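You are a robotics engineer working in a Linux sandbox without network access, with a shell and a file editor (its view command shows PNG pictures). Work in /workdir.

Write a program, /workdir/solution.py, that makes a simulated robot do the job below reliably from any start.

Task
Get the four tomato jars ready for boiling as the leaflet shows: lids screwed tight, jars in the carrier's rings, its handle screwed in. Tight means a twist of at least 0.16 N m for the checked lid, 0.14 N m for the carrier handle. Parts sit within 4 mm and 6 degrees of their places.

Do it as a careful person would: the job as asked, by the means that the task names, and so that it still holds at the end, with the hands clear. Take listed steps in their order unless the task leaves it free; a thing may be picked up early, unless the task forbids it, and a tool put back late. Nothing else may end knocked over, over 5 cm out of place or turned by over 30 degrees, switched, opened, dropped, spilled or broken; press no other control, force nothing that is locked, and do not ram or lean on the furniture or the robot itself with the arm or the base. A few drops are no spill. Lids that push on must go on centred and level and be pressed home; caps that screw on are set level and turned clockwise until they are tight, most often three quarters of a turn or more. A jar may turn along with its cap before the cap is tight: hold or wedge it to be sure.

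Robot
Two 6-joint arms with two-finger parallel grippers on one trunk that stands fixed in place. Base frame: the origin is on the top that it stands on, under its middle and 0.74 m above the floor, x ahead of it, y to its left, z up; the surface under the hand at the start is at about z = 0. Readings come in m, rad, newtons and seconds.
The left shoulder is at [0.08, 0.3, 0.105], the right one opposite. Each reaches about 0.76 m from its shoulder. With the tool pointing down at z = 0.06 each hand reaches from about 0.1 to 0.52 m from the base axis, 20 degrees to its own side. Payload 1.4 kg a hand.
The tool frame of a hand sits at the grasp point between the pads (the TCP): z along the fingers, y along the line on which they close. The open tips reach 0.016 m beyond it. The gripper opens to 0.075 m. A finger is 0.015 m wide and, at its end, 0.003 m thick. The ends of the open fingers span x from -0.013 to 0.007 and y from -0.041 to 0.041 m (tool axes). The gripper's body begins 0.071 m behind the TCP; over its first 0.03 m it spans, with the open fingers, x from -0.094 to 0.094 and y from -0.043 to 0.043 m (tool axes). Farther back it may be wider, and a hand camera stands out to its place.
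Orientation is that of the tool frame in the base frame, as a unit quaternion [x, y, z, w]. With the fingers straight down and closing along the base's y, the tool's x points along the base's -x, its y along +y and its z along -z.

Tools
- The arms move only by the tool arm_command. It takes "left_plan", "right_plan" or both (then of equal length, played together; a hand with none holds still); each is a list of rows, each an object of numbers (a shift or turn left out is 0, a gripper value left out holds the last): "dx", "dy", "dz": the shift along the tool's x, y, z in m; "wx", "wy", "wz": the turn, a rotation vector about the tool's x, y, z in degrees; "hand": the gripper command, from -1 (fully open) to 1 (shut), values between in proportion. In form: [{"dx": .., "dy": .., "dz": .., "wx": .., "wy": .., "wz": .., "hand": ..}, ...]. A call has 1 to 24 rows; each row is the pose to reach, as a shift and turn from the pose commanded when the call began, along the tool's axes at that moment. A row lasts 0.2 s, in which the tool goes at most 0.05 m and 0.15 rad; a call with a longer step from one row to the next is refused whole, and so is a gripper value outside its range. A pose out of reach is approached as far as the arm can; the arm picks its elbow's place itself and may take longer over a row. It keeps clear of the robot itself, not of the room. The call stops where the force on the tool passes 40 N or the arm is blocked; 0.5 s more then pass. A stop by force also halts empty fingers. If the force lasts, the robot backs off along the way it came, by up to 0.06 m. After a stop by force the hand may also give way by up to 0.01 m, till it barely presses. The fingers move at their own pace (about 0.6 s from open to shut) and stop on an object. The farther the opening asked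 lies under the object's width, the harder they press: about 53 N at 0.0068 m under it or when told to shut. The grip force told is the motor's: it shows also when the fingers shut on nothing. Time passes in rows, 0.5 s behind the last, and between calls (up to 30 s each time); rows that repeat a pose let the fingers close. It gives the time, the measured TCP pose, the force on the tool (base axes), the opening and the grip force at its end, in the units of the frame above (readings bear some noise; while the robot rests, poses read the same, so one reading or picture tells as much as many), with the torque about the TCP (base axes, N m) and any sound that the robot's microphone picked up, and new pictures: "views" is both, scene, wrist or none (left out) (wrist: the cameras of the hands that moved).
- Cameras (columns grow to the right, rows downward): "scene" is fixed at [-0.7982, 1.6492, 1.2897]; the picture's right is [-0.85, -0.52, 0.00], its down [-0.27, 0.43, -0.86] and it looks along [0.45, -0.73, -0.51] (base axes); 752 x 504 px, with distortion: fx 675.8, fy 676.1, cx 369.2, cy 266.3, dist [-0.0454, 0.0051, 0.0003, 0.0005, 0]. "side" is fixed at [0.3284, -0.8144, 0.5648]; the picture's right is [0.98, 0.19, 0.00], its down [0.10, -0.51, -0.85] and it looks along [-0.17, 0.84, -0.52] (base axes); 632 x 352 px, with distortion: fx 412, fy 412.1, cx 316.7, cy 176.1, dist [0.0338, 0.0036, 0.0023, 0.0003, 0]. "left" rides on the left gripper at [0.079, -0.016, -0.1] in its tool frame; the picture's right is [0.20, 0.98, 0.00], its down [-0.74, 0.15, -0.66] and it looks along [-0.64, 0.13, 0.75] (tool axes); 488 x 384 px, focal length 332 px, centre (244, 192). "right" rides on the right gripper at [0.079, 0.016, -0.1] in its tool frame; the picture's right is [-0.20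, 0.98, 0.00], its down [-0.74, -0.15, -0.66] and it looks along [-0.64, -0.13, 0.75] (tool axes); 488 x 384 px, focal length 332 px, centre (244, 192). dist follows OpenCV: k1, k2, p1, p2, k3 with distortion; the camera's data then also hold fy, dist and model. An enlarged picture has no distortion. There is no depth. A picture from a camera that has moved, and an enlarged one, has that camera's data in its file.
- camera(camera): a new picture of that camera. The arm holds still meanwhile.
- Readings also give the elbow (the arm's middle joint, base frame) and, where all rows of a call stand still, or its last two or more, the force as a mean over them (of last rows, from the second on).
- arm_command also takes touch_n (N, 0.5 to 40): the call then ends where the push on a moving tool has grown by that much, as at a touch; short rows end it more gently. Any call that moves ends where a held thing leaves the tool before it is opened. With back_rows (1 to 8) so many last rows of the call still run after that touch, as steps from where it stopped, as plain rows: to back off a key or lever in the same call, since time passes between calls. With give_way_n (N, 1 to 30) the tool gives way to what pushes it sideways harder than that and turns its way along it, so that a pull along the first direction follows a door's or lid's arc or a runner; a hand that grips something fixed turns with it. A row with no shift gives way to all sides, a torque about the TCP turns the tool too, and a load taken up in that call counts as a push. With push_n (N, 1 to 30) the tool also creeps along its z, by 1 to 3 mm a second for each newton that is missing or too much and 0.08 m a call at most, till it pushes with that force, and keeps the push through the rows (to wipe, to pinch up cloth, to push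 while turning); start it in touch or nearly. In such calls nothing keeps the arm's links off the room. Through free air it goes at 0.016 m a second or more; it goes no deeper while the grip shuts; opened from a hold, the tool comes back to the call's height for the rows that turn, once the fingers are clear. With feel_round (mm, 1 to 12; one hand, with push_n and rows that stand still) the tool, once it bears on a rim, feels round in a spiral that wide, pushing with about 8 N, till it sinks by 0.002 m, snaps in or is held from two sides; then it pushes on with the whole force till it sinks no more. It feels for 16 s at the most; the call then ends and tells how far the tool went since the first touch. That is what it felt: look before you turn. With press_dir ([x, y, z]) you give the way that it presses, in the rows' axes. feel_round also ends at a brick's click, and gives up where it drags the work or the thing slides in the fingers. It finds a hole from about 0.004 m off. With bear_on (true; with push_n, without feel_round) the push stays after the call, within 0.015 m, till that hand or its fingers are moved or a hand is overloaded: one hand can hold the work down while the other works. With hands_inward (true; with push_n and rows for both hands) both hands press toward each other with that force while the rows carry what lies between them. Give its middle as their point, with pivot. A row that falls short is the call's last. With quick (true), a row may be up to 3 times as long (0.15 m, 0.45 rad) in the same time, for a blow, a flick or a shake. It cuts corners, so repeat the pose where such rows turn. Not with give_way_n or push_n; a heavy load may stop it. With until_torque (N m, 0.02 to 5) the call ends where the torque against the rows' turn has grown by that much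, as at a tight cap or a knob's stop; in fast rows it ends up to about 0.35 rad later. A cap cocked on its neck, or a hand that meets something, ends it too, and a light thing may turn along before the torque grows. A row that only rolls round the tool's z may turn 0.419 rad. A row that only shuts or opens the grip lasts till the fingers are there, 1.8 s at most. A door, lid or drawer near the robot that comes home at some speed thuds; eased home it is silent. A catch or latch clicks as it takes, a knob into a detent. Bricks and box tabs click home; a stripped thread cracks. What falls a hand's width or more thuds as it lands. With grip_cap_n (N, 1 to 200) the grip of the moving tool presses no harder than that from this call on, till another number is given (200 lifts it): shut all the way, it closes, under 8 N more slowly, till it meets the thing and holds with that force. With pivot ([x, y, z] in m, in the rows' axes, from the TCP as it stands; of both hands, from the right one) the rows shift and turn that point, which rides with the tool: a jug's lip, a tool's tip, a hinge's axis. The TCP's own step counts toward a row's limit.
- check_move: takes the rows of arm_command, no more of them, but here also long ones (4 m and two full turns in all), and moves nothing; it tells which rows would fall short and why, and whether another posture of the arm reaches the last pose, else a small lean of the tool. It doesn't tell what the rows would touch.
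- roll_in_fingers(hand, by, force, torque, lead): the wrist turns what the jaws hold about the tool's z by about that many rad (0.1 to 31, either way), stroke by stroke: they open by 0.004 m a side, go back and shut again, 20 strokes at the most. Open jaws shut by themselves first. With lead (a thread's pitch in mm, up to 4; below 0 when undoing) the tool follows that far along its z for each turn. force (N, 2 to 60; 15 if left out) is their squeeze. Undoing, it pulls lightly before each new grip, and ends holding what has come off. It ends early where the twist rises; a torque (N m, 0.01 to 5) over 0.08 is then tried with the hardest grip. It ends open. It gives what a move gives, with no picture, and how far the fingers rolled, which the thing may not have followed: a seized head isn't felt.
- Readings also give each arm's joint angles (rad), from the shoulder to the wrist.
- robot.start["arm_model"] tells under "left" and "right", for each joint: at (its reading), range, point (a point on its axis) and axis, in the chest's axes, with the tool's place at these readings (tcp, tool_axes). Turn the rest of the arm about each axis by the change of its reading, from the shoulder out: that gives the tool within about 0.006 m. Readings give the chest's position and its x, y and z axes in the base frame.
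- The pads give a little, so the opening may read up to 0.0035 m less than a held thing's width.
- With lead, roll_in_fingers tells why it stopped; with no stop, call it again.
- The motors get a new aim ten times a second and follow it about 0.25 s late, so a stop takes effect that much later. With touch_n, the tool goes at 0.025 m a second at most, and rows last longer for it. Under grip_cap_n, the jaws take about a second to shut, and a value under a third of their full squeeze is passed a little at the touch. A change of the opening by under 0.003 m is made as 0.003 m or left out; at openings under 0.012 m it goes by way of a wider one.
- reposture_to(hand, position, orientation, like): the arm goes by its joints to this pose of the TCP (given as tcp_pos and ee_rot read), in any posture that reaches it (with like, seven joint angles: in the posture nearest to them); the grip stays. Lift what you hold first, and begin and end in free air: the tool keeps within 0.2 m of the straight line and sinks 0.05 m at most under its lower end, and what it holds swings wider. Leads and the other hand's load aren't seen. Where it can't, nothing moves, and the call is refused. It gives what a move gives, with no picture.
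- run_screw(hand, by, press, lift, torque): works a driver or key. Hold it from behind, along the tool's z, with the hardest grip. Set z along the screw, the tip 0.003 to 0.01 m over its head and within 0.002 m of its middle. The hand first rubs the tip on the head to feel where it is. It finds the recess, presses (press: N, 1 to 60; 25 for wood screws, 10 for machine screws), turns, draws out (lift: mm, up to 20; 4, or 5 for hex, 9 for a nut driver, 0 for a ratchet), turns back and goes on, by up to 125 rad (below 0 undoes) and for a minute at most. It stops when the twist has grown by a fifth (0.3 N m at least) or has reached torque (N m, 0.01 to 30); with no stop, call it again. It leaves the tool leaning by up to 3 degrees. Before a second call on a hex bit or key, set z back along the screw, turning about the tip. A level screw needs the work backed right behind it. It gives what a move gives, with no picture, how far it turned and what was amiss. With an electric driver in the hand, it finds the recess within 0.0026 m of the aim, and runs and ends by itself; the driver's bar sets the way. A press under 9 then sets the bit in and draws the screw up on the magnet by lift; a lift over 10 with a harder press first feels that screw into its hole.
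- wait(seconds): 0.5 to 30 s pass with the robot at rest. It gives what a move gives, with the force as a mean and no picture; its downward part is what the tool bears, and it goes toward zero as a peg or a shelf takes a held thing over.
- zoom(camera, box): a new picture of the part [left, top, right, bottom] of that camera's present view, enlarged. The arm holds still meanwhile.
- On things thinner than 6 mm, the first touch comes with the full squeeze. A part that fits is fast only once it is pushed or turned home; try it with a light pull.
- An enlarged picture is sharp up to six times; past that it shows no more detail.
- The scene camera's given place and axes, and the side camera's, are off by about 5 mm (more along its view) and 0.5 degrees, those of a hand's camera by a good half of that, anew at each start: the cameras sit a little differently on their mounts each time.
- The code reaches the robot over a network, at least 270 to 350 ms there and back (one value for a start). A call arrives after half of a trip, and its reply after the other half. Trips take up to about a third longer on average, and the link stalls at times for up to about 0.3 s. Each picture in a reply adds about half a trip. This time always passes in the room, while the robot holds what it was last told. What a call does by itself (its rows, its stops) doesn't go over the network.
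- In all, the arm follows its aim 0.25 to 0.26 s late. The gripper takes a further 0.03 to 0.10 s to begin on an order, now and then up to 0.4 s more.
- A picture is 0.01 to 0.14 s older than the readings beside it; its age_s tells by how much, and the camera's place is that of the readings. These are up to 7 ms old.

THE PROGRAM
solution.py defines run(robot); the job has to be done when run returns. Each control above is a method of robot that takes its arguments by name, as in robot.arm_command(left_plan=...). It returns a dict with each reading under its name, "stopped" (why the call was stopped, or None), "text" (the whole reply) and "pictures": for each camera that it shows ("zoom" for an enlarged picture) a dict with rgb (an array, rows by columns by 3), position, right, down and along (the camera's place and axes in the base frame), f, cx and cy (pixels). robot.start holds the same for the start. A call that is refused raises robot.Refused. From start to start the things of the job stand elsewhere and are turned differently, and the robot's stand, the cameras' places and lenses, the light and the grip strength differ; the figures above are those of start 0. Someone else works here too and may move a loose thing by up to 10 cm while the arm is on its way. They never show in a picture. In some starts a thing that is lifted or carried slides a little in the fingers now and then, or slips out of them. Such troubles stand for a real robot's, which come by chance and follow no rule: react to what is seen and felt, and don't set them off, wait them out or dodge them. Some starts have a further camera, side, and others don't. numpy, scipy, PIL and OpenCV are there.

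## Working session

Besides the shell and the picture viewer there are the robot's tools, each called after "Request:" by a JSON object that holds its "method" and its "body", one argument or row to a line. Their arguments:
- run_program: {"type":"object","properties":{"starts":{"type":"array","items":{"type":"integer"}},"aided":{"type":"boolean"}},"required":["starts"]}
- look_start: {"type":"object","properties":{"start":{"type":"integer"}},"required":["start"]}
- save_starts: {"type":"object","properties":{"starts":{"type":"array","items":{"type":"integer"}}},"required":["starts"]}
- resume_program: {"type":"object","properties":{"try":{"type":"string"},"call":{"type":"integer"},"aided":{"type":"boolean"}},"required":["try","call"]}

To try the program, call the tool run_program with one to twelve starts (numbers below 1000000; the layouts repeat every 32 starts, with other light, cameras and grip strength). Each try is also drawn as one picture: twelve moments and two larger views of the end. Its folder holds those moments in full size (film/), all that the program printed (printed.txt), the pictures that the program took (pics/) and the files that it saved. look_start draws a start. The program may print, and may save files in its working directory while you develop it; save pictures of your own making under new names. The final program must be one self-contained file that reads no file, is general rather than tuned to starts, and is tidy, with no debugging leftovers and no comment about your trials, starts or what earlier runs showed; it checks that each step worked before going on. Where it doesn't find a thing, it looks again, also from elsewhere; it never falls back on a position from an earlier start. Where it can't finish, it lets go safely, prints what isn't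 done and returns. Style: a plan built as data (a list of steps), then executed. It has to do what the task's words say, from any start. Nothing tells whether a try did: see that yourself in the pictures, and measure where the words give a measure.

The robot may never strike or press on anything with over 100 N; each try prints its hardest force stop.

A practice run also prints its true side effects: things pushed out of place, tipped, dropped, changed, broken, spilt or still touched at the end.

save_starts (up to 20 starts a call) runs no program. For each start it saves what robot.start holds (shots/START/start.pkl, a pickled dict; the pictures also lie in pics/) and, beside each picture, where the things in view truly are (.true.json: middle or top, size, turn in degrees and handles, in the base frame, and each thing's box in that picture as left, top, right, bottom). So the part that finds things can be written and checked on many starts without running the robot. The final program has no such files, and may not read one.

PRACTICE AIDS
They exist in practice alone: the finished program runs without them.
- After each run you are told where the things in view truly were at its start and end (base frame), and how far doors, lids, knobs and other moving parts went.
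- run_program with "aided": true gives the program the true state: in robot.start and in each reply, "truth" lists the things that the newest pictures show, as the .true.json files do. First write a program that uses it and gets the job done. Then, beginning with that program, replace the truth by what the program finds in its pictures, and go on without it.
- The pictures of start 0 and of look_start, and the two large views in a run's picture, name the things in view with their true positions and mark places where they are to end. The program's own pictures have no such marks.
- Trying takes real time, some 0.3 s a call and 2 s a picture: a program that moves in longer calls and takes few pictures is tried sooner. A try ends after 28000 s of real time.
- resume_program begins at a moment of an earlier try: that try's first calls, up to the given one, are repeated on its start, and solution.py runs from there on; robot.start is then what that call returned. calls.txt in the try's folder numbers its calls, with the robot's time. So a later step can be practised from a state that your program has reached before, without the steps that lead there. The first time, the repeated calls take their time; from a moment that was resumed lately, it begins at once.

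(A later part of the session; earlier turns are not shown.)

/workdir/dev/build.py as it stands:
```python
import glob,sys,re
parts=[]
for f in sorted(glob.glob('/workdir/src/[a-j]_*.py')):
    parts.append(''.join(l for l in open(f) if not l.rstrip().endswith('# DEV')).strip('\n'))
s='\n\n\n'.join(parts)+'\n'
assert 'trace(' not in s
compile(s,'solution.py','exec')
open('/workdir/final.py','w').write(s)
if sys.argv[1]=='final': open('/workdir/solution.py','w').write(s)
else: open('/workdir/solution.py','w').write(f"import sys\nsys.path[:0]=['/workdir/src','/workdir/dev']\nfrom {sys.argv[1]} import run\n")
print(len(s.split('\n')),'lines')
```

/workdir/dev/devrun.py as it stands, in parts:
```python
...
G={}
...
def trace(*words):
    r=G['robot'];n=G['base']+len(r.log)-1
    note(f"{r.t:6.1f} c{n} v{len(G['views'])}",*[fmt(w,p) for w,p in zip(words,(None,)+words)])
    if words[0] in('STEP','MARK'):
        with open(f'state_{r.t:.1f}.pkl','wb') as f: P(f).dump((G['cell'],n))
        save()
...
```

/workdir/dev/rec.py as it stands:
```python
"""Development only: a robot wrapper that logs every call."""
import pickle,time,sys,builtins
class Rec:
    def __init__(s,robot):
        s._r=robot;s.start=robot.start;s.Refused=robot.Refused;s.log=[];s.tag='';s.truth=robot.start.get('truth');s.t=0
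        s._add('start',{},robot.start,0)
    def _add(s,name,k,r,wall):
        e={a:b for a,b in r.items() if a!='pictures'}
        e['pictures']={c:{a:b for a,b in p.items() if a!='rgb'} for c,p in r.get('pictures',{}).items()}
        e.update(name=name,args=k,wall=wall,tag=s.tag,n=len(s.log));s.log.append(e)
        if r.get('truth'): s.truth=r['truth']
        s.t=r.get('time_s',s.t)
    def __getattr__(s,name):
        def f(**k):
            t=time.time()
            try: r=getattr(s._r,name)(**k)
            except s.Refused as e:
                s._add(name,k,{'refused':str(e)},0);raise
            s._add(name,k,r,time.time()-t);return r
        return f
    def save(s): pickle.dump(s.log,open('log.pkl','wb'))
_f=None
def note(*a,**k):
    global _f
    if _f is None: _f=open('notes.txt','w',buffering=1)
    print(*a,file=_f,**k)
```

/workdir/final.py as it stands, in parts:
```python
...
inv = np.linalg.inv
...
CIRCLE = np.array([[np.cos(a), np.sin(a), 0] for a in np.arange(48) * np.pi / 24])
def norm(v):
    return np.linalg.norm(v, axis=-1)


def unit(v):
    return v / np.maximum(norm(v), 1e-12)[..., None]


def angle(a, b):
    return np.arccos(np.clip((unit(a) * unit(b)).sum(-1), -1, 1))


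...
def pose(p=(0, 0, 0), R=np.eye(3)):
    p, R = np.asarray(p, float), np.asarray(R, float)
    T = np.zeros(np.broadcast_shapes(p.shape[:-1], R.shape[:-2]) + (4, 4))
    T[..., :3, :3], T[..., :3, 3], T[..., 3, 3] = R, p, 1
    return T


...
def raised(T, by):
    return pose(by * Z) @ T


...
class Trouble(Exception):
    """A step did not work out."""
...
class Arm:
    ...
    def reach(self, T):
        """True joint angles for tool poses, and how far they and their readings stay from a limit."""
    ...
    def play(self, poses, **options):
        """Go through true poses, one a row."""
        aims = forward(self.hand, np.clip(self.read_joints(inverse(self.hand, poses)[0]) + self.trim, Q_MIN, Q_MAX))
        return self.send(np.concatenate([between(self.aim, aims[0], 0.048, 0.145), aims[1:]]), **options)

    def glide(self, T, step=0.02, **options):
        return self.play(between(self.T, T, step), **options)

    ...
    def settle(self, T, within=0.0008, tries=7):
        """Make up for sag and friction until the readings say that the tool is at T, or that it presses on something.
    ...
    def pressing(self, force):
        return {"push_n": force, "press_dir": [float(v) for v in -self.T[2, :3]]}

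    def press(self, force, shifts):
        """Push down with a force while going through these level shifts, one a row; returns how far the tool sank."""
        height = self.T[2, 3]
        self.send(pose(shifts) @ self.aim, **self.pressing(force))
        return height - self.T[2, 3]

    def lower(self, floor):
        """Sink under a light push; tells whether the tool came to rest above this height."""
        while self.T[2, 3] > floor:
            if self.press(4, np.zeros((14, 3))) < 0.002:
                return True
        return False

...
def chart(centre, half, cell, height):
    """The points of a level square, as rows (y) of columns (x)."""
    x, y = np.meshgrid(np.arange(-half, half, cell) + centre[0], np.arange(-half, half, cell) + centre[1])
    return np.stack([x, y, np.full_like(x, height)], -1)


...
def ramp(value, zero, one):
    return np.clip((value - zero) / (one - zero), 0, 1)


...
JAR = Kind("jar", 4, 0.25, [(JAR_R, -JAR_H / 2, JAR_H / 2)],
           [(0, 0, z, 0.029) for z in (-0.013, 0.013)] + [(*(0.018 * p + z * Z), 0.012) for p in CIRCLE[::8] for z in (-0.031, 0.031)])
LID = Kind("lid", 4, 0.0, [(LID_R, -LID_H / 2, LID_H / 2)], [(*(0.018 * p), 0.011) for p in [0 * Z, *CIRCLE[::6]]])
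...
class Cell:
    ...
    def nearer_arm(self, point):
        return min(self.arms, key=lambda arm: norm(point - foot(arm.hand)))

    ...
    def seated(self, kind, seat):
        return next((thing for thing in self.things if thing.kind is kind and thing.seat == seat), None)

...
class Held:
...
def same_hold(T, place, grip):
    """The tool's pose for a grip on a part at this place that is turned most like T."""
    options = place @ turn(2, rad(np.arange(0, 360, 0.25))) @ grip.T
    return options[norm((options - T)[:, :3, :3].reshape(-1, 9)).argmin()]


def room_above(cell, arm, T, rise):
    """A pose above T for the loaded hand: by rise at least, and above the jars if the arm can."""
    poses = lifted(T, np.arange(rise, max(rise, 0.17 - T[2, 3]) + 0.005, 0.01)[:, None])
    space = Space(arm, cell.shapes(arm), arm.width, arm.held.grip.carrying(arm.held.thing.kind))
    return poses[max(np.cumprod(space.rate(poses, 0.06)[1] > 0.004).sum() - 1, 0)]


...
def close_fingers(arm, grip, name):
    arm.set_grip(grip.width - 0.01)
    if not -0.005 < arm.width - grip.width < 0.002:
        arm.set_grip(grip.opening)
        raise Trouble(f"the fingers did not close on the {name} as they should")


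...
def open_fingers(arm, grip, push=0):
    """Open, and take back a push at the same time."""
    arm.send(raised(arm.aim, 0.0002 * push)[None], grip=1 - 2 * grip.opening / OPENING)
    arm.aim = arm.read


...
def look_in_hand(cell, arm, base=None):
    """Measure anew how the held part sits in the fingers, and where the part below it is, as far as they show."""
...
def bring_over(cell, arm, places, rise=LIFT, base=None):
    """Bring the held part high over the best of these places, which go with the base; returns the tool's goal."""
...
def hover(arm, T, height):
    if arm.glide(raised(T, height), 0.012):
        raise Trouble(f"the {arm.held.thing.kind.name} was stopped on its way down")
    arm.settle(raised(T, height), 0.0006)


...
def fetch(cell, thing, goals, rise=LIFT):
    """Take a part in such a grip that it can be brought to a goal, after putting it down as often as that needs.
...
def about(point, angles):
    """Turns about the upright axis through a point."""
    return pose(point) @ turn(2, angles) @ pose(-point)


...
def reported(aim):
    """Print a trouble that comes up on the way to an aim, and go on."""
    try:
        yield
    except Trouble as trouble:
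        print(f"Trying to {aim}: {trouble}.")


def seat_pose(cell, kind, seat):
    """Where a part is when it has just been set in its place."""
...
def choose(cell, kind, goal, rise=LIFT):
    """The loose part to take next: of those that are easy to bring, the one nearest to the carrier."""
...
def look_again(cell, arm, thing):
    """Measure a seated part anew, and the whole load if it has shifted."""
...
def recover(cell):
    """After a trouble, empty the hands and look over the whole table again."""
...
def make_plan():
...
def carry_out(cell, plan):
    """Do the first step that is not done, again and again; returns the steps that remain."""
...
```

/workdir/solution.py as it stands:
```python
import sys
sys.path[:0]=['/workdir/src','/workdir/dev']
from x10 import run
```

```bash
cd /workdir/dev && cat > x11.py <<'E'
from devrun import *
R=[]
def tr(p):
    T=G['robot'].truth or []
    return [min([x for x in T if x['name'].endswith(k)],key=lambda x:norm(p-x['centre']),default=dict(centre=[0,0,0],tilt=0)) for k in('lid','jar')]
def hover_new(arm,T,height,steps):
    if arm.glide(raised(T,height+0.011),0.012): raise Trouble('stopped')
    for left in (8,5.5,3.5,2,1,0.5,0):
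        arm.settle(raised(T,height+left/1000),0,1);steps.append(np.r_[(arm.T-T)[:3,3],height+left/1000,arm.force])
        if left<3 and norm((arm.T-T)[:2,3])<0.0006: break
def land_pos(arm,T,steps):
    while arm.T[2,3]>T[2,3]-0.01:
        h=arm.T[2,3]-T[2,3]
        arm.settle(raised(T,h-0.0035),0,1);steps.append(np.r_[(arm.T-T)[:3,3],h-0.0035,arm.force])
        if arm.T[2,3]-T[2,3]>h-0.001: return
def trial(cell,arm,T,var,r,no):
    thing=arm.held.thing
    T=pose(r*CIRCLE[cell.rng.integers(48)])@T
    place=T@inv(arm.held.grip.T);spots=chart(place[:2,3],0.008,0.0005,place[2,3]).reshape(-1,3)
    belief=np.exp(-norm(spots-place[:3,3])/0.002)
    for k in range(8):
        s1,s2=[],[];t0=G['robot'].t
        if var==0: hover(arm,T,0.012)
        else: hover_new(arm,T,0.007,s1)
        hov=(arm.T-T)[:3,3];th=tr(place[:3,3]);g0=arm.held.grip;bh=(arm.T@inv(g0.T))
        if var==3: land_pos(arm,T,s2)
        elif var==0: arm.lower(T[2,3]-0.012)
        else: arm.press(4 if var==1 else 1.5,np.zeros((10,3)))
        look_in_hand(cell,arm)
        landed=arm.T@inv(arm.held.grip.T);lean=landed[:3,2]*[1,1,0];tl=tr(place[:3,3])
        edge=landed[2,3]-place[2,3]+0.025*norm(lean)
        R.append(dict(var=var,r=r,no=no,k=k,s1=s1,s2=s2,hov=hov,off=(arm.T-T)[:3,3],th=th,tl=tl,bh=bh,landed=landed,old=arm.T@inv(g0.T),place=place,T=T,F=arm.force,edge=edge,hand=arm.hand,dt=G['robot'].t-t0,v=len(G['views'])-1,tool=arm.T))
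        trace('peck',var,k,arm,T,round(edge*1e3,1),lean*57,tl[0]['centre'][2],tl[0]['tilt'])
        if (tl[0]['centre'][2]<0.0935 and tl[0]['tilt']<6) if tl[0]['centre'][2] else edge<0.0008: return True
        away=(landed[:3,3]-spots)*[1,1,0]
        belief*=0.03+ramp(norm(away),0.001,0.003)
        if norm(lean)>0.07: belief*=0.2+ramp(unit(away)@unit(lean),0,0.6)
        arm.glide(raised(arm.T,0.012),0.012)
        T=same_hold(T,pose(spots[belief.argmax()]),arm.held.grip)
        if arm.reach(T[None])[1][0]<0.01: return False
    return False
@runner
def run(cell):
    st=int(os.getcwd().split('start')[-1]);seat=st%4
    p=make_plan();carry_out(cell,[p[0],p[1+seat]])
    no=st
    while G['robot'].t<950:
        with reported('trials'):
            jar=cell.seated(JAR,seat);lid=cell.seated(LID,seat)
            if jar is None or lid is not None: break
            lid=choose(cell,LID,seat_pose(cell,LID,seat));look_again(cell,cell.nearer_arm(lid.at),jar)
            arm=fetch(cell,lid,seat_pose(cell,LID,seat)[None]);nominal=arm.held.grip
            while G['robot'].t<950:
                no+=1
                T=bring_over(cell,arm,seat_pose(cell,LID,seat)[None],base=jar)
                ok=trial(cell,arm,T,[0,1,2,3,1,2,3][no%7],0.0025*(no%3>0),no);pickle.dump(R,open('R.pkl','wb'))
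                if not ok: raise Trouble('no luck')
                at=(arm.T@inv(arm.held.grip.T))[:3,3]
                if angle(nominal.T[2,:3],arm.held.grip.T[2,:3])>0.15:
                    N=same_hold(arm.T,pose([*at[:2],0.091]),nominal);held,arm.held=arm.held,None
                    open_fingers(arm,nominal,4);arm.glide(N);arm.settle(N);close_fingers(arm,nominal,'lid');arm.held=Held(lid,nominal)
                arm.play(about(at,np.linspace(0.1,0.5,5))@arm.T,**arm.pressing(5))
                arm.glide(raised(arm.T,0.02),0.012);t=tr(at);trace('up',t[0]['centre'][2],t[1]['centre'][2])
                if t[1]['centre'][2]>0.055:
                    arm.lower(0.05);arm.play(about(at,np.linspace(0.1,0.4,4))@arm.T,**arm.pressing(8))
                arm.glide(room_above(cell,arm,arm.T,0.02),0.015)
            break
        with reported('again'): recover(cell)
E
cd .. && python3 dev/build.py x11 && python3 -c "import solution"
```

```text
2235 lines
```

Request:
{"method": "run_program", "body": {
  "starts": [1,3,5,8,11,15,17,18,22,23,24,26],
  "aided": true
}}

```text
start 1: the program ran to its end; ended at 951 s after 525 calls; force stops 0; side effects: bm lid2 is still touched; picture: runs/035_start1/film.png
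truly, at the start (base frame, m): jar carrier middle [0.325, 0.136, 0.016], turned -95.0 degrees; tomato jar middle [0.208, 0.419, 0.051], turned 24.0 degrees; tomato jar middle [0.236, 0.3, 0.051], turned -13.0 degrees; tomato jar middle [0.394, 0.458, 0.051], turned -143.0 degrees; tomato jar middle [0.427, 0.33, 0.051], turned 72.0 degrees; checked lid middle [0.318, -0.02, 0.014], turned -75.0 degrees; checked lid middle [0.214, -0.226, 0.016], turned -34.0 degrees; checked lid middle [0.428, -0.034, 0.015], turned 87.0 degrees; checked lid middle [0.321, -0.227, 0.016], turned -110.0 degrees; carrier handle middle [0.312, -0.099, 0.024], turned 128.0 degrees; jar board middle [0.336, 0.362, 0.005], turned -88.0 degrees; lid board middle [0.319, -0.129, 0.011], turned -90.0 degrees; preserves leaflet middle [0.598, 0.113, 0.133], turned -89.0 degrees; trivet base middle [0.575, 0.467, 0.011], turned -90.0 degrees
truly, at the end (base frame, m): jar carrier middle [0.325, 0.137, 0.016], turned -95.0 degrees; tomato jar middle [0.208, 0.419, 0.051], turned 24.0 degrees; tomato jar middle [0.369, 0.174, 0.061], turned -10.0 degrees; tomato jar middle [0.394, 0.458, 0.051], turned -143.0 degrees; tomato jar middle [0.427, 0.33, 0.051], turned 72.0 degrees; checked lid middle [0.145, 0.056, 0.006], turned 8.0 degrees; checked lid middle [0.214, -0.226, 0.016], turned -34.0 degrees; checked lid middle [0.372, 0.172, 0.122], turned -9.0 degrees; checked lid middle [0.321, -0.227, 0.016], turned -110.0 degrees; carrier handle middle [0.312, -0.099, 0.024], turned 128.0 degrees; jar board middle [0.336, 0.362, 0.005], turned -88.0 degrees; preserves leaflet middle [0.598, 0.113, 0.133], turned -89.0 degrees; lid board middle [0.319, -0.129, 0.011], turned -90.0 degrees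; trivet base middle [0.575, 0.467, 0.011], turned -90.0 degrees
Trying to trials: no luck.
Trying to trials: no luck.
t 951 cpu 54

start 3: the program ran to its end; ended at 1161 s after 625 calls; force stops 0; side effects: none; picture: runs/035_start3/film.png
truly, at the start (base frame, m): jar carrier middle [0.335, 0.127, 0.016], turned -90.0 degrees; tomato jar middle [0.304, 0.451, 0.051], turned -14.0 degrees; tomato jar middle [0.228, 0.357, 0.051], turned -14.0 degrees; tomato jar middle [0.326, 0.369, 0.051], turned -2.0 degrees; tomato jar middle [0.409, 0.374, 0.051], turned 77.0 degrees; checked lid middle [0.257, -0.018, 0.015], turned -96.0 degrees; checked lid middle [0.067, -0.124, 0.006], turned 107.0 degrees; checked lid middle [0.453, -0.207, 0.015], turned -2.0 degrees; checked lid middle [0.34, -0.173, 0.016], turned -30.0 degrees; carrier handle middle [0.396, -0.022, 0.02], turned 178.0 degrees; jar board middle [0.324, 0.394, 0.005], turned -86.0 degrees; lid board middle [0.335, -0.123, 0.011], turned -90.0 degrees; preserves leaflet middle [0.587, 0.101, 0.133], turned -91.0 degrees; trivet base middle [0.575, 0.467, 0.011], turned -90.0 degrees; pressure plate middle [0.325, -0.251, -0.244], turned -90.0 degrees; brass washer middle [0.235, -0.253, -0.25], turned -90.0 degrees
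truly, at the end (base frame, m): jar carrier middle [0.333, 0.128, 0.016], turned -89.0 degrees; tomato jar middle [0.304, 0.451, 0.051], turned -14.0 degrees; tomato jar middle [0.228, 0.357, 0.051], turned -14.0 degrees; tomato jar middle [0.293, 0.166, 0.05], turned 11.0 degrees; tomato jar middle [0.409, 0.374, 0.051], turned 77.0 degrees; checked lid middle [0.17, 0.122, 0.006], turned -135.0 degrees; checked lid middle [0.067, -0.124, 0.006], turned 107.0 degrees; checked lid middle [0.453, -0.208, 0.015], turned -2.0 degrees; checked lid middle [0.34, -0.173, 0.016], turned -30.0 degrees; carrier handle middle [0.396, -0.022, 0.02], turned 178.0 degrees; lid board middle [0.335, -0.123, 0.011], turned -90.0 degrees; preserves leaflet middle [0.587, 0.101, 0.133], turned -91.0 degrees; jar board middle [0.324, 0.394, 0.005], turned -86.0 degrees
Trying to trials: no luck.
Trying to trials: the lid is no longer where it was.
Trying to trials: no luck.
t 1160 cpu 71

start 5: the program ran to its end; ended at 1116 s after 661 calls; force stops 0; side effects: none; picture: runs/035_start5/film.png
truly, at the start (base frame, m): jar carrier middle [0.35, 0.117, 0.016], turned -69.0 degrees; tomato jar middle [0.215, 0.48, 0.051], turned 96.0 degrees; tomato jar middle [0.236, 0.305, 0.051], turned -85.0 degrees; tomato jar middle [0.343, 0.442, 0.051], turned 93.0 degrees; tomato jar middle [0.345, 0.362, 0.051], turned 75.0 degrees; checked lid middle [0.244, -0.075, 0.016], turned -92.0 degrees; checked lid middle [0.272, -0.216, 0.016], turned -100.0 degrees; checked lid middle [0.362, -0.089, 0.016], turned 59.0 degrees; checked lid middle [0.433, -0.228, 0.014], turned -59.0 degrees; carrier handle middle [0.449, -0.125, 0.02], turned -40.0 degrees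; jar board middle [0.337, 0.39, 0.005], turned -86.0 degrees; lid board middle [0.327, -0.128, 0.011], turned -92.0 degrees; preserves leaflet middle [0.595, 0.127, 0.133], turned -90.0 degrees; trivet base middle [0.575, 0.467, 0.011], turned -90.0 degrees; press pan middle [0.2, 0.127, -0.194], turned -90.0 degrees; stave board middle [0.215, 0.417, -0.252], turned -90.0 degrees
truly, at the end (base frame, m): jar carrier middle [0.35, 0.117, 0.016], turned -69.0 degrees; tomato jar middle [0.215, 0.48, 0.051], turned 96.0 degrees; tomato jar middle [0.327, 0.065, 0.05], turned 68.0 degrees; tomato jar middle [0.343, 0.442, 0.051], turned 93.0 degrees; tomato jar middle [0.345, 0.362, 0.051], turned 75.0 degrees; checked lid middle [0.119, -0.057, 0.006], turned -25.0 degrees; checked lid middle [0.272, -0.216, 0.016], turned -100.0 degrees; checked lid middle [0.168, 0.019, 0.006], turned -55.0 degrees; checked lid middle [0.433, -0.228, 0.014], turned -59.0 degrees; carrier handle middle [0.449, -0.125, 0.02], turned -40.0 degrees; jar board middle [0.337, 0.39, 0.005], turned -86.0 degrees; lid board middle [0.327, -0.128, 0.011], turned -92.0 degrees
Trying to trials: no luck.
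Trying to trials: no luck.
Trying to trials: no luck.
t 1116 cpu 67

start 8: the program ran to its end; ended at 1040 s after 606 calls; force stops 0; side effects: bm lid2 is still touched; picture: runs/035_start8/film.png
truly, at the start (base frame, m): jar carrier middle [0.328, 0.134, 0.016], turned -86.0 degrees; tomato jar middle [0.252, 0.469, 0.051], turned -118.0 degrees; tomato jar middle [0.206, 0.357, 0.051], turned 138.0 degrees; tomato jar middle [0.384, 0.386, 0.051], turned 58.0 degrees; tomato jar middle [0.351, 0.288, 0.051], turned -145.0 degrees; checked lid middle [0.363, -0.22, 0.015], turned -111.0 degrees; checked lid middle [0.151, -0.105, 0.006], turned -136.0 degrees; checked lid middle [0.426, -0.023, 0.016], turned 87.0 degrees; checked lid middle [0.46, -0.186, 0.016], turned 101.0 degrees; carrier handle middle [0.334, -0.01, 0.024], turned 79.0 degrees; jar board middle [0.3, 0.363, 0.005], turned -97.0 degrees; lid board middle [0.346, -0.116, 0.011], turned -86.0 degrees; preserves leaflet middle [0.595, 0.127, 0.133], turned -90.0 degrees; trivet base middle [0.575, 0.467, 0.011], turned -90.0 degrees
truly, at the end (base frame, m): jar carrier middle [0.328, 0.134, 0.016], turned -86.0 degrees; tomato jar middle [0.252, 0.469, 0.051], turned -118.0 degrees; tomato jar middle [0.206, 0.357, 0.051], turned 138.0 degrees; tomato jar middle [0.384, 0.386, 0.051], turned 58.0 degrees; tomato jar middle [0.37, 0.095, 0.05], turned -122.0 degrees; checked lid middle [0.363, -0.22, 0.015], turned -111.0 degrees; checked lid middle [0.151, -0.105, 0.006], turned -136.0 degrees; checked lid middle [0.374, 0.094, 0.119], turned 24.0 degrees; checked lid middle [0.46, -0.186, 0.016], turned 101.0 degrees; carrier handle middle [0.328,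 -0.009, 0.024], turned 161.0 degrees; preserves leaflet middle [0.595, 0.127, 0.133], turned -90.0 degrees; lid board middle [0.346, -0.116, 0.011], turned -86.0 degrees; jar board middle [0.3, 0.363, 0.005], turned -97.0 degrees; trivet base middle [0.575, 0.467, 0.011], turned -90.0 degrees
Trying to trials: no luck.
Trying to trials: no luck.
t 1040 cpu 55

start 11: the program ran to its end; ended at 1152 s after 633 calls; force stops 0; side effects: none; picture: runs/035_start11/film.png
truly, at the start (base frame, m): jar carrier middle [0.358, 0.097, 0.016], turned -179.0 degrees; tomato jar middle [0.241, 0.424, 0.051], turned -103.0 degrees; tomato jar middle [0.293, 0.268, 0.051], turned 95.0 degrees; tomato jar middle [0.346, 0.383, 0.051], turned 116.0 degrees; tomato jar middle [0.375, 0.285, 0.051], turned 135.0 degrees; checked lid middle [0.206, -0.128, 0.014], turned -69.0 degrees; checked lid middle [0.219, -0.241, 0.015], turned 7.0 degrees; checked lid middle [0.359, -0.121, 0.016], turned -116.0 degrees; checked lid middle [0.441, -0.233, 0.016], turned 125.0 degrees; carrier handle middle [0.276, -0.088, 0.02], turned 100.0 degrees; jar board middle [0.325, 0.339, 0.005], turned -81.0 degrees; lid board middle [0.344, -0.163, 0.011], turned -91.0 degrees; trivet base middle [0.575, 0.417, 0.011], turned -90.0 degrees; preserves leaflet middle [0.598, 0.021, 0.133], turned -90.0 degrees; oak stave middle [0.34, 0.464, -0.212], turned -90.0 degrees; oak stave middle [0.275, 0.464, -0.212], turned -90.0 degrees
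truly, at the end (base frame, m): jar carrier middle [0.357, 0.098, 0.016], turned -179.0 degrees; tomato jar middle [0.241, 0.424, 0.051], turned -103.0 degrees; tomato jar middle [0.316, 0.138, 0.05], turned 43.0 degrees; tomato jar middle [0.346, 0.383, 0.051], turned 116.0 degrees; tomato jar middle [0.375, 0.285, 0.051], turned 135.0 degrees; checked lid middle [0.142, 0.108, 0.006], turned -84.0 degrees; checked lid middle [0.219, -0.241, 0.015], turned 7.0 degrees; checked lid middle [0.363, -0.191, 0.016], turned -121.0 degrees; checked lid middle [0.441, -0.233, 0.016], turned 125.0 degrees; carrier handle middle [0.276, -0.088, 0.02], turned 101.0 degrees; jar board middle [0.325, 0.339, 0.005], turned -81.0 degrees; trivet base middle [0.575, 0.417, 0.011], turned -90.0 degrees; oak stave middle [0.34, 0.464, -0.212], turned -90.0 degrees; oak stave middle [0.275, 0.464, -0.212], turned -90.0 degrees; preserves leaflet middle [0.598, 0.021, 0.133], turned -90.0 degrees; lid board middle [0.344, -0.163, 0.011], turned -91.0 degrees
Trying to trials: the lid is no longer where it was.
Trying to trials: no luck.
Trying to trials: no luck.
t 1152 cpu 73

start 15: the program ran to its end; ended at 1021 s after 606 calls; force stops 0; side effects: none; picture: runs/035_start15/film.png
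truly, at the start (base frame, m): jar carrier middle [0.285, 0.069, 0.016], turned 99.0 degrees; tomato jar middle [0.221, 0.398, 0.051], turned 19.0 degrees; tomato jar middle [0.275, 0.229, 0.051], turned 128.0 degrees; tomato jar middle [0.219, 0.307, 0.051], turned -3.0 degrees; tomato jar middle [0.419, 0.262, 0.051], turned 124.0 degrees; checked lid middle [0.306, -0.192, 0.016], turned -81.0 degrees; checked lid middle [0.231, -0.184, 0.016], turned 176.0 degrees; checked lid middle [0.42, -0.101, 0.016], turned 12.0 degrees; checked lid middle [0.444, -0.243, 0.016], turned 9.0 degrees; carrier handle middle [0.368, -0.229, 0.019], turned -146.0 degrees; jar board middle [0.3, 0.327, 0.005], turned -83.0 degrees; lid board middle [0.346, -0.162, 0.011], turned -93.0 degrees; trivet base middle [0.575, 0.417, 0.011], turned -90.0 degrees; preserves leaflet middle [0.595, 0.077, 0.133], turned -90.0 degrees
truly, at the end (base frame, m): jar carrier middle [0.285, 0.069, 0.016], turned 98.0 degrees; tomato jar middle [0.221, 0.398, 0.051], turned 19.0 degrees; tomato jar middle [0.239, 0.103, 0.05], turned -52.0 degrees; tomato jar middle [0.219, 0.307, 0.051], turned -3.0 degrees; tomato jar middle [0.419, 0.262, 0.051], turned 124.0 degrees; checked lid middle [0.306, -0.192, 0.016], turned -81.0 degrees; checked lid middle [0.32, -0.119, 0.016], turned 58.0 degrees; checked lid middle [0.12, -0.167, 0.006], turned 155.0 degrees; checked lid middle [0.444, -0.243, 0.016], turned 9.0 degrees; carrier handle middle [0.368, -0.229, 0.019], turned -146.0 degrees; jar board middle [0.3, 0.327, 0.005], turned -83.0 degrees; lid board middle [0.346, -0.162, 0.011], turned -93.0 degrees; trivet base middle [0.575, 0.417, 0.011], turned -90.0 degrees
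Trying to trials: no luck.
Trying to trials: no luck.
t 1020 cpu 57

start 17: the program ran to its end; ended at 1023 s after 579 calls; force stops 0; side effects: none; picture: runs/035_start17/film.png
truly, at the start (base frame, m): jar carrier middle [0.293, -0.087, 0.016], turned 171.0 degrees; tomato jar middle [0.232, 0.234, 0.051], turned 7.0 degrees; tomato jar middle [0.225, 0.1, 0.051], turned 136.0 degrees; tomato jar middle [0.376, 0.214, 0.051], turned 56.0 degrees; tomato jar middle [0.336, 0.088, 0.051], turned 16.0 degrees; checked lid middle [0.245, -0.269, 0.016], turned 92.0 degrees; checked lid middle [0.214, -0.374, 0.016], turned -109.0 degrees; checked lid middle [0.418, -0.289, 0.016], turned 96.0 degrees; checked lid middle [0.448, -0.431, 0.016], turned -91.0 degrees; carrier handle middle [0.383, -0.402, 0.024], turned 11.0 degrees; lid board middle [0.335, -0.342, 0.011], turned -98.0 degrees; jar board middle [0.339, 0.187, 0.005], turned -93.0 degrees; trivet base middle [0.575, 0.267, 0.011], turned -90.0 degrees; preserves leaflet middle [0.601, -0.072, 0.133], turned -90.0 degrees; iron hoop middle [0.275, -0.308, -0.246], turned -90.0 degrees; hoop board middle [0.215, -0.363, -0.26], turned -90.0 degrees
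truly, at the end (base frame, m): jar carrier middle [0.292, -0.086, 0.016], turned 170.0 degrees; tomato jar middle [0.232, 0.234, 0.051], turned 7.0 degrees; tomato jar middle [0.225, 0.1, 0.051], turned 136.0 degrees; tomato jar middle [0.376, 0.214, 0.051], turned 56.0 degrees; tomato jar middle [0.243, -0.119, 0.05], turned -46.0 degrees; checked lid middle [0.342, -0.297, 0.016], turned 140.0 degrees; checked lid middle [0.214, -0.374, 0.016], turned -109.0 degrees; checked lid middle [0.418, -0.289, 0.016], turned 96.0 degrees; checked lid middle [0.448, -0.431, 0.016], turned -91.0 degrees; carrier handle middle [0.382, -0.395, 0.024], turned 95.0 degrees; jar board middle [0.339, 0.187, 0.005], turned -93.0 degrees; lid board middle [0.335, -0.342, 0.011], turned -98.0 degrees; trivet base middle [0.575, 0.267, 0.011], turned -90.0 degrees
Trying to trials: no luck.
Trying to trials: no luck.
t 1022 cpu 54

start 18: the program ran to its end; ended at 1166 s after 675 calls; force stops 0; side effects: none; picture: runs/035_start18/film.png
truly, at the start (base frame, m): jar carrier middle [0.282, 0.135, 0.016], turned -168.0 degrees; tomato jar middle [0.224, 0.417, 0.051], turned -19.0 degrees; tomato jar middle [0.249, 0.314, 0.051], turned 152.0 degrees; tomato jar middle [0.42, 0.446, 0.051], turned 8.0 degrees; tomato jar middle [0.425, 0.322, 0.051], turned -114.0 degrees; checked lid middle [0.247, -0.092, 0.016], turned -90.0 degrees; checked lid middle [0.189, -0.183, 0.013], turned -25.0 degrees; checked lid middle [0.337, -0.092, 0.016], turned -50.0 degrees; checked lid middle [0.472, -0.145, 0.013], turned -96.0 degrees; carrier handle middle [0.439, -0.227, 0.019], turned -6.0 degrees; jar board middle [0.323, 0.4, 0.005], turned -78.0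 degrees; lid board middle [0.332, -0.142, 0.011], turned -90.0 degrees; preserves leaflet middle [0.595, 0.127, 0.133], turned -90.0 degrees; trivet base middle [0.575, 0.467, 0.011], turned -90.0 degrees
truly, at the end (base frame, m): jar carrier middle [0.282, 0.136, 0.016], turned -168.0 degrees; tomato jar middle [0.224, 0.417, 0.051], turned -19.0 degrees; tomato jar middle [0.313, 0.183, 0.05], turned 15.0 degrees; tomato jar middle [0.42, 0.446, 0.051], turned 8.0 degrees; tomato jar middle [0.425, 0.322, 0.051], turned -114.0 degrees; checked lid middle [0.167, 0.007, 0.006], turned -144.0 degrees; checked lid middle [0.189, -0.183, 0.013], turned -25.0 degrees; checked lid middle [0.337, -0.092, 0.016], turned -50.0 degrees; checked lid middle [0.472, -0.145, 0.013], turned -96.0 degrees; carrier handle middle [0.439, -0.226, 0.019], turned -5.0 degrees; lid board middle [0.332, -0.142, 0.011], turned -90.0 degrees; jar board middle [0.323, 0.4, 0.005], turned -78.0 degrees
Trying to trials: no luck.
Trying to trials: no luck.
Trying to trials: no luck.
t 1166 cpu 72

start 22: the program ran to its end; ended at 1183 s after 665 calls; force stops 0; side effects: none; picture: runs/035_start22/film.png
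truly, at the start (base frame, m): jar carrier middle [0.262, 0.027, 0.016], turned 15.0 degrees; tomato jar middle [0.297, 0.333, 0.051], turned 129.0 degrees; tomato jar middle [0.208, 0.373, 0.051], turned -175.0 degrees; tomato jar middle [0.422, 0.324, 0.051], turned 0.0 degrees; tomato jar middle [0.382, 0.208, 0.051], turned -36.0 degrees; checked lid middle [0.404, -0.326, 0.016], turned 176.0 degrees; checked lid middle [0.221, -0.253, 0.016], turned -116.0 degrees; checked lid middle [0.195, -0.168, 0.016], turned -2.0 degrees; checked lid middle [0.415, -0.169, 0.016], turned -13.0 degrees; carrier handle middle [0.382, -0.259, 0.024], turned 1.0 degrees; jar board middle [0.335, 0.277, 0.005], turned -90.0 degrees; lid board middle [0.311, -0.243, 0.011], turned -90.0 degrees; trivet base middle [0.575, 0.367, 0.011], turned -90.0 degrees; preserves leaflet middle [0.59, 0.01, 0.133], turned -91.0 degrees
truly, at the end (base frame, m): jar carrier middle [0.261, 0.027, 0.016], turned 15.0 degrees; tomato jar middle [0.297, 0.333, 0.051], turned 129.0 degrees; tomato jar middle [0.208, 0.373, 0.051], turned -175.0 degrees; tomato jar middle [0.422, 0.324, 0.051], turned 0.0 degrees; tomato jar middle [0.291, 0.078, 0.05], turned -55.0 degrees; checked lid middle [0.404, -0.326, 0.016], turned 176.0 degrees; checked lid middle [0.221, -0.253, 0.016], turned -116.0 degrees; checked lid middle [0.296, -0.195, 0.016], turned -65.0 degrees; checked lid middle [0.415, -0.169, 0.016], turned -13.0 degrees; carrier handle middle [0.382, -0.253, 0.024], turned 85.0 degrees; jar board middle [0.335, 0.277, 0.005], turned -90.0 degrees; trivet base middle [0.575, 0.367, 0.011], turned -90.0 degrees; preserves leaflet middle [0.59, 0.01, 0.133], turned -91.0 degrees
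Trying to trials: no luck.
Trying to trials: no luck.
Trying to trials: no luck.
t 1182 cpu 72

start 23: the program ran to its end; ended at 967 s after 528 calls; force stops 0; side effects: bm lid2 is still touched; picture: runs/035_start23/film.png
truly, at the start (base frame, m): jar carrier middle [0.331, -0.014, 0.016], turned -97.0 degrees; tomato jar middle [0.309, 0.278, 0.051], turned -113.0 degrees; tomato jar middle [0.313, 0.146, 0.051], turned -16.0 degrees; tomato jar middle [0.431, 0.31, 0.051], turned -139.0 degrees; tomato jar middle [0.424, 0.151, 0.051], turned -104.0 degrees; checked lid middle [0.451, -0.332, 0.016], turned -92.0 degrees; checked lid middle [0.278, -0.313, 0.016], turned -141.0 degrees; checked lid middle [0.244, -0.186, 0.016], turned 41.0 degrees; checked lid middle [0.355, -0.379, 0.014], turned 89.0 degrees; carrier handle middle [0.451, -0.205, 0.019], turned 75.0 degrees; lid board middle [0.335, -0.273, 0.011], turned -90.0 degrees; jar board middle [0.334, 0.238, 0.005], turned -83.0 degrees; trivet base middle [0.575, 0.317, 0.011], turned -90.0 degrees; preserves leaflet middle [0.595, -0.012, 0.133], turned -90.0 degrees; stave board middle [0.215, 0.267, -0.252], turned -90.0 degrees
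truly, at the end (base frame, m): jar carrier middle [0.331, -0.013, 0.016], turned -97.0 degrees; tomato jar middle [0.309, 0.278, 0.051], turned -113.0 degrees; tomato jar middle [0.296, 0.032, 0.05], turned 45.0 degrees; tomato jar middle [0.431, 0.31, 0.051], turned -139.0 degrees; tomato jar middle [0.424, 0.151, 0.051], turned -104.0 degrees; checked lid middle [0.451, -0.332, 0.016], turned -92.0 degrees; checked lid middle [0.278, -0.313, 0.016], turned -141.0 degrees; checked lid middle [0.285, 0.033, 0.119], turned -58.0 degrees; checked lid middle [0.355, -0.379, 0.014], turned 89.0 degrees; carrier handle middle [0.451, -0.205, 0.019], turned 74.0 degrees; jar board middle [0.334, 0.238, 0.005], turned -83.0 degrees; preserves leaflet middle [0.595, -0.012, 0.133], turned -90.0 degrees; lid board middle [0.335, -0.273, 0.011], turned -90.0 degrees; trivet base middle [0.575, 0.317, 0.011], turned -90.0 degrees
Trying to trials: no luck.
Trying to trials: no luck.
t 967 cpu 53

start 24: the program ran to its end; ended at 964 s after 543 calls; force stops 0; side effects: bm lid0 is still touched; picture: runs/035_start24/film.png
truly, at the start (base frame, m): jar carrier middle [0.24, 0.146, 0.016], turned -86.0 degrees; tomato jar middle [0.231, 0.463, 0.051], turned -155.0 degrees; tomato jar middle [0.226, 0.377, 0.051], turned 163.0 degrees; tomato jar middle [0.356, 0.466, 0.051], turned -32.0 degrees; tomato jar middle [0.415, 0.315, 0.051], turned -56.0 degrees; checked lid middle [0.291, -0.052, 0.016], turned 61.0 degrees; checked lid middle [0.155, -0.102, 0.006], turned 171.0 degrees; checked lid middle [0.388, -0.047, 0.016], turned 62.0 degrees; checked lid middle [0.345, -0.228, 0.016], turned 141.0 degrees; carrier handle middle [0.473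, -0.21, 0.015], turned -31.0 degrees; lid board middle [0.341, -0.132, 0.011], turned -88.0 degrees; jar board middle [0.321, 0.403, 0.005], turned -96.0 degrees; trivet base middle [0.575, 0.467, 0.011], turned -90.0 degrees
truly, at the end (base frame, m): jar carrier middle [0.239, 0.145, 0.016], turned -86.0 degrees; tomato jar middle [0.231, 0.463, 0.051], turned -155.0 degrees; tomato jar middle [0.284, 0.109, 0.05], turned 117.0 degrees; tomato jar middle [0.356, 0.466, 0.051], turned -32.0 degrees; tomato jar middle [0.415, 0.315, 0.051], turned -56.0 degrees; checked lid middle [0.396, 0.138, 0.114], turned 137.0 degrees; checked lid middle [0.155, -0.102, 0.006], turned 171.0 degrees; checked lid middle [0.388, -0.047, 0.016], turned 62.0 degrees; checked lid middle [0.345, -0.228, 0.016], turned 141.0 degrees; carrier handle middle [0.473, -0.21, 0.015], turned -31.0 degrees; preserves leaflet middle [0.594, 0.115, 0.133], turned -88.0 degrees; lid board middle [0.341, -0.132, 0.011], turned -88.0 degrees; jar board middle [0.321, 0.403, 0.005], turned -96.0 degrees; trivet base middle [0.575, 0.467, 0.011], turned -90.0 degrees
Trying to trials: no luck.
Trying to trials: no luck.
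t 964 cpu 56

start 26: the program ran to its end; ended at 1147 s after 657 calls; force stops 0; side effects: none; picture: runs/035_start26/film.png
truly, at the start (base frame, m): jar carrier middle [0.259, 0.065, 0.016], turned -83.0 degrees; tomato jar middle [0.252, 0.4, 0.051], turned 99.0 degrees; tomato jar middle [0.25, 0.292, 0.051], turned -36.0 degrees; tomato jar middle [0.389, 0.422, 0.051], turned -100.0 degrees; tomato jar middle [0.361, 0.282, 0.051], turned 24.0 degrees; checked lid middle [0.201, -0.091, 0.016], turned -144.0 degrees; checked lid middle [0.16, -0.24, 0.013], turned 91.0 degrees; checked lid middle [0.343, -0.122, 0.016], turned 45.0 degrees; checked lid middle [0.329, -0.273, 0.015], turned 18.0 degrees; carrier handle middle [0.416, -0.215, 0.02], turned -61.0 degrees; jar board middle [0.285, 0.327, 0.005], turned -90.0 degrees; lid board middle [0.298, -0.167, 0.011], turned -93.0 degrees; trivet base middle [0.525, 0.417, 0.011], turned -90.0 degrees; preserves leaflet middle [0.545, 0.077, 0.133], turned -90.0 degrees
truly, at the end (base frame, m): jar carrier middle [0.26, 0.066, 0.016], turned -83.0 degrees; tomato jar middle [0.252, 0.4, 0.051], turned 99.0 degrees; tomato jar middle [0.293, 0.109, 0.05], turned 85.0 degrees; tomato jar middle [0.389, 0.422, 0.051], turned -101.0 degrees; tomato jar middle [0.361, 0.282, 0.051], turned 24.0 degrees; checked lid middle [0.194, 0.329, 0.016], turned -61.0 degrees; checked lid middle [0.16, -0.24, 0.013], turned 91.0 degrees; checked lid middle [0.242, 0.279, 0.016], turned -124.0 degrees; checked lid middle [0.329, -0.273, 0.015], turned 18.0 degrees; carrier handle middle [0.416, -0.214, 0.02], turned -58.0 degrees; jar board middle [0.285, 0.327, 0.005], turned -90.0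 degrees; trivet base middle [0.525, 0.417, 0.011], turned -90.0 degrees; lid board middle [0.298, -0.167, 0.011], turned -93.0 degrees
Trying to trials: no luck.
Trying to trials: no luck.
Trying to trials: no luck.
t 1146 cpu 65
```

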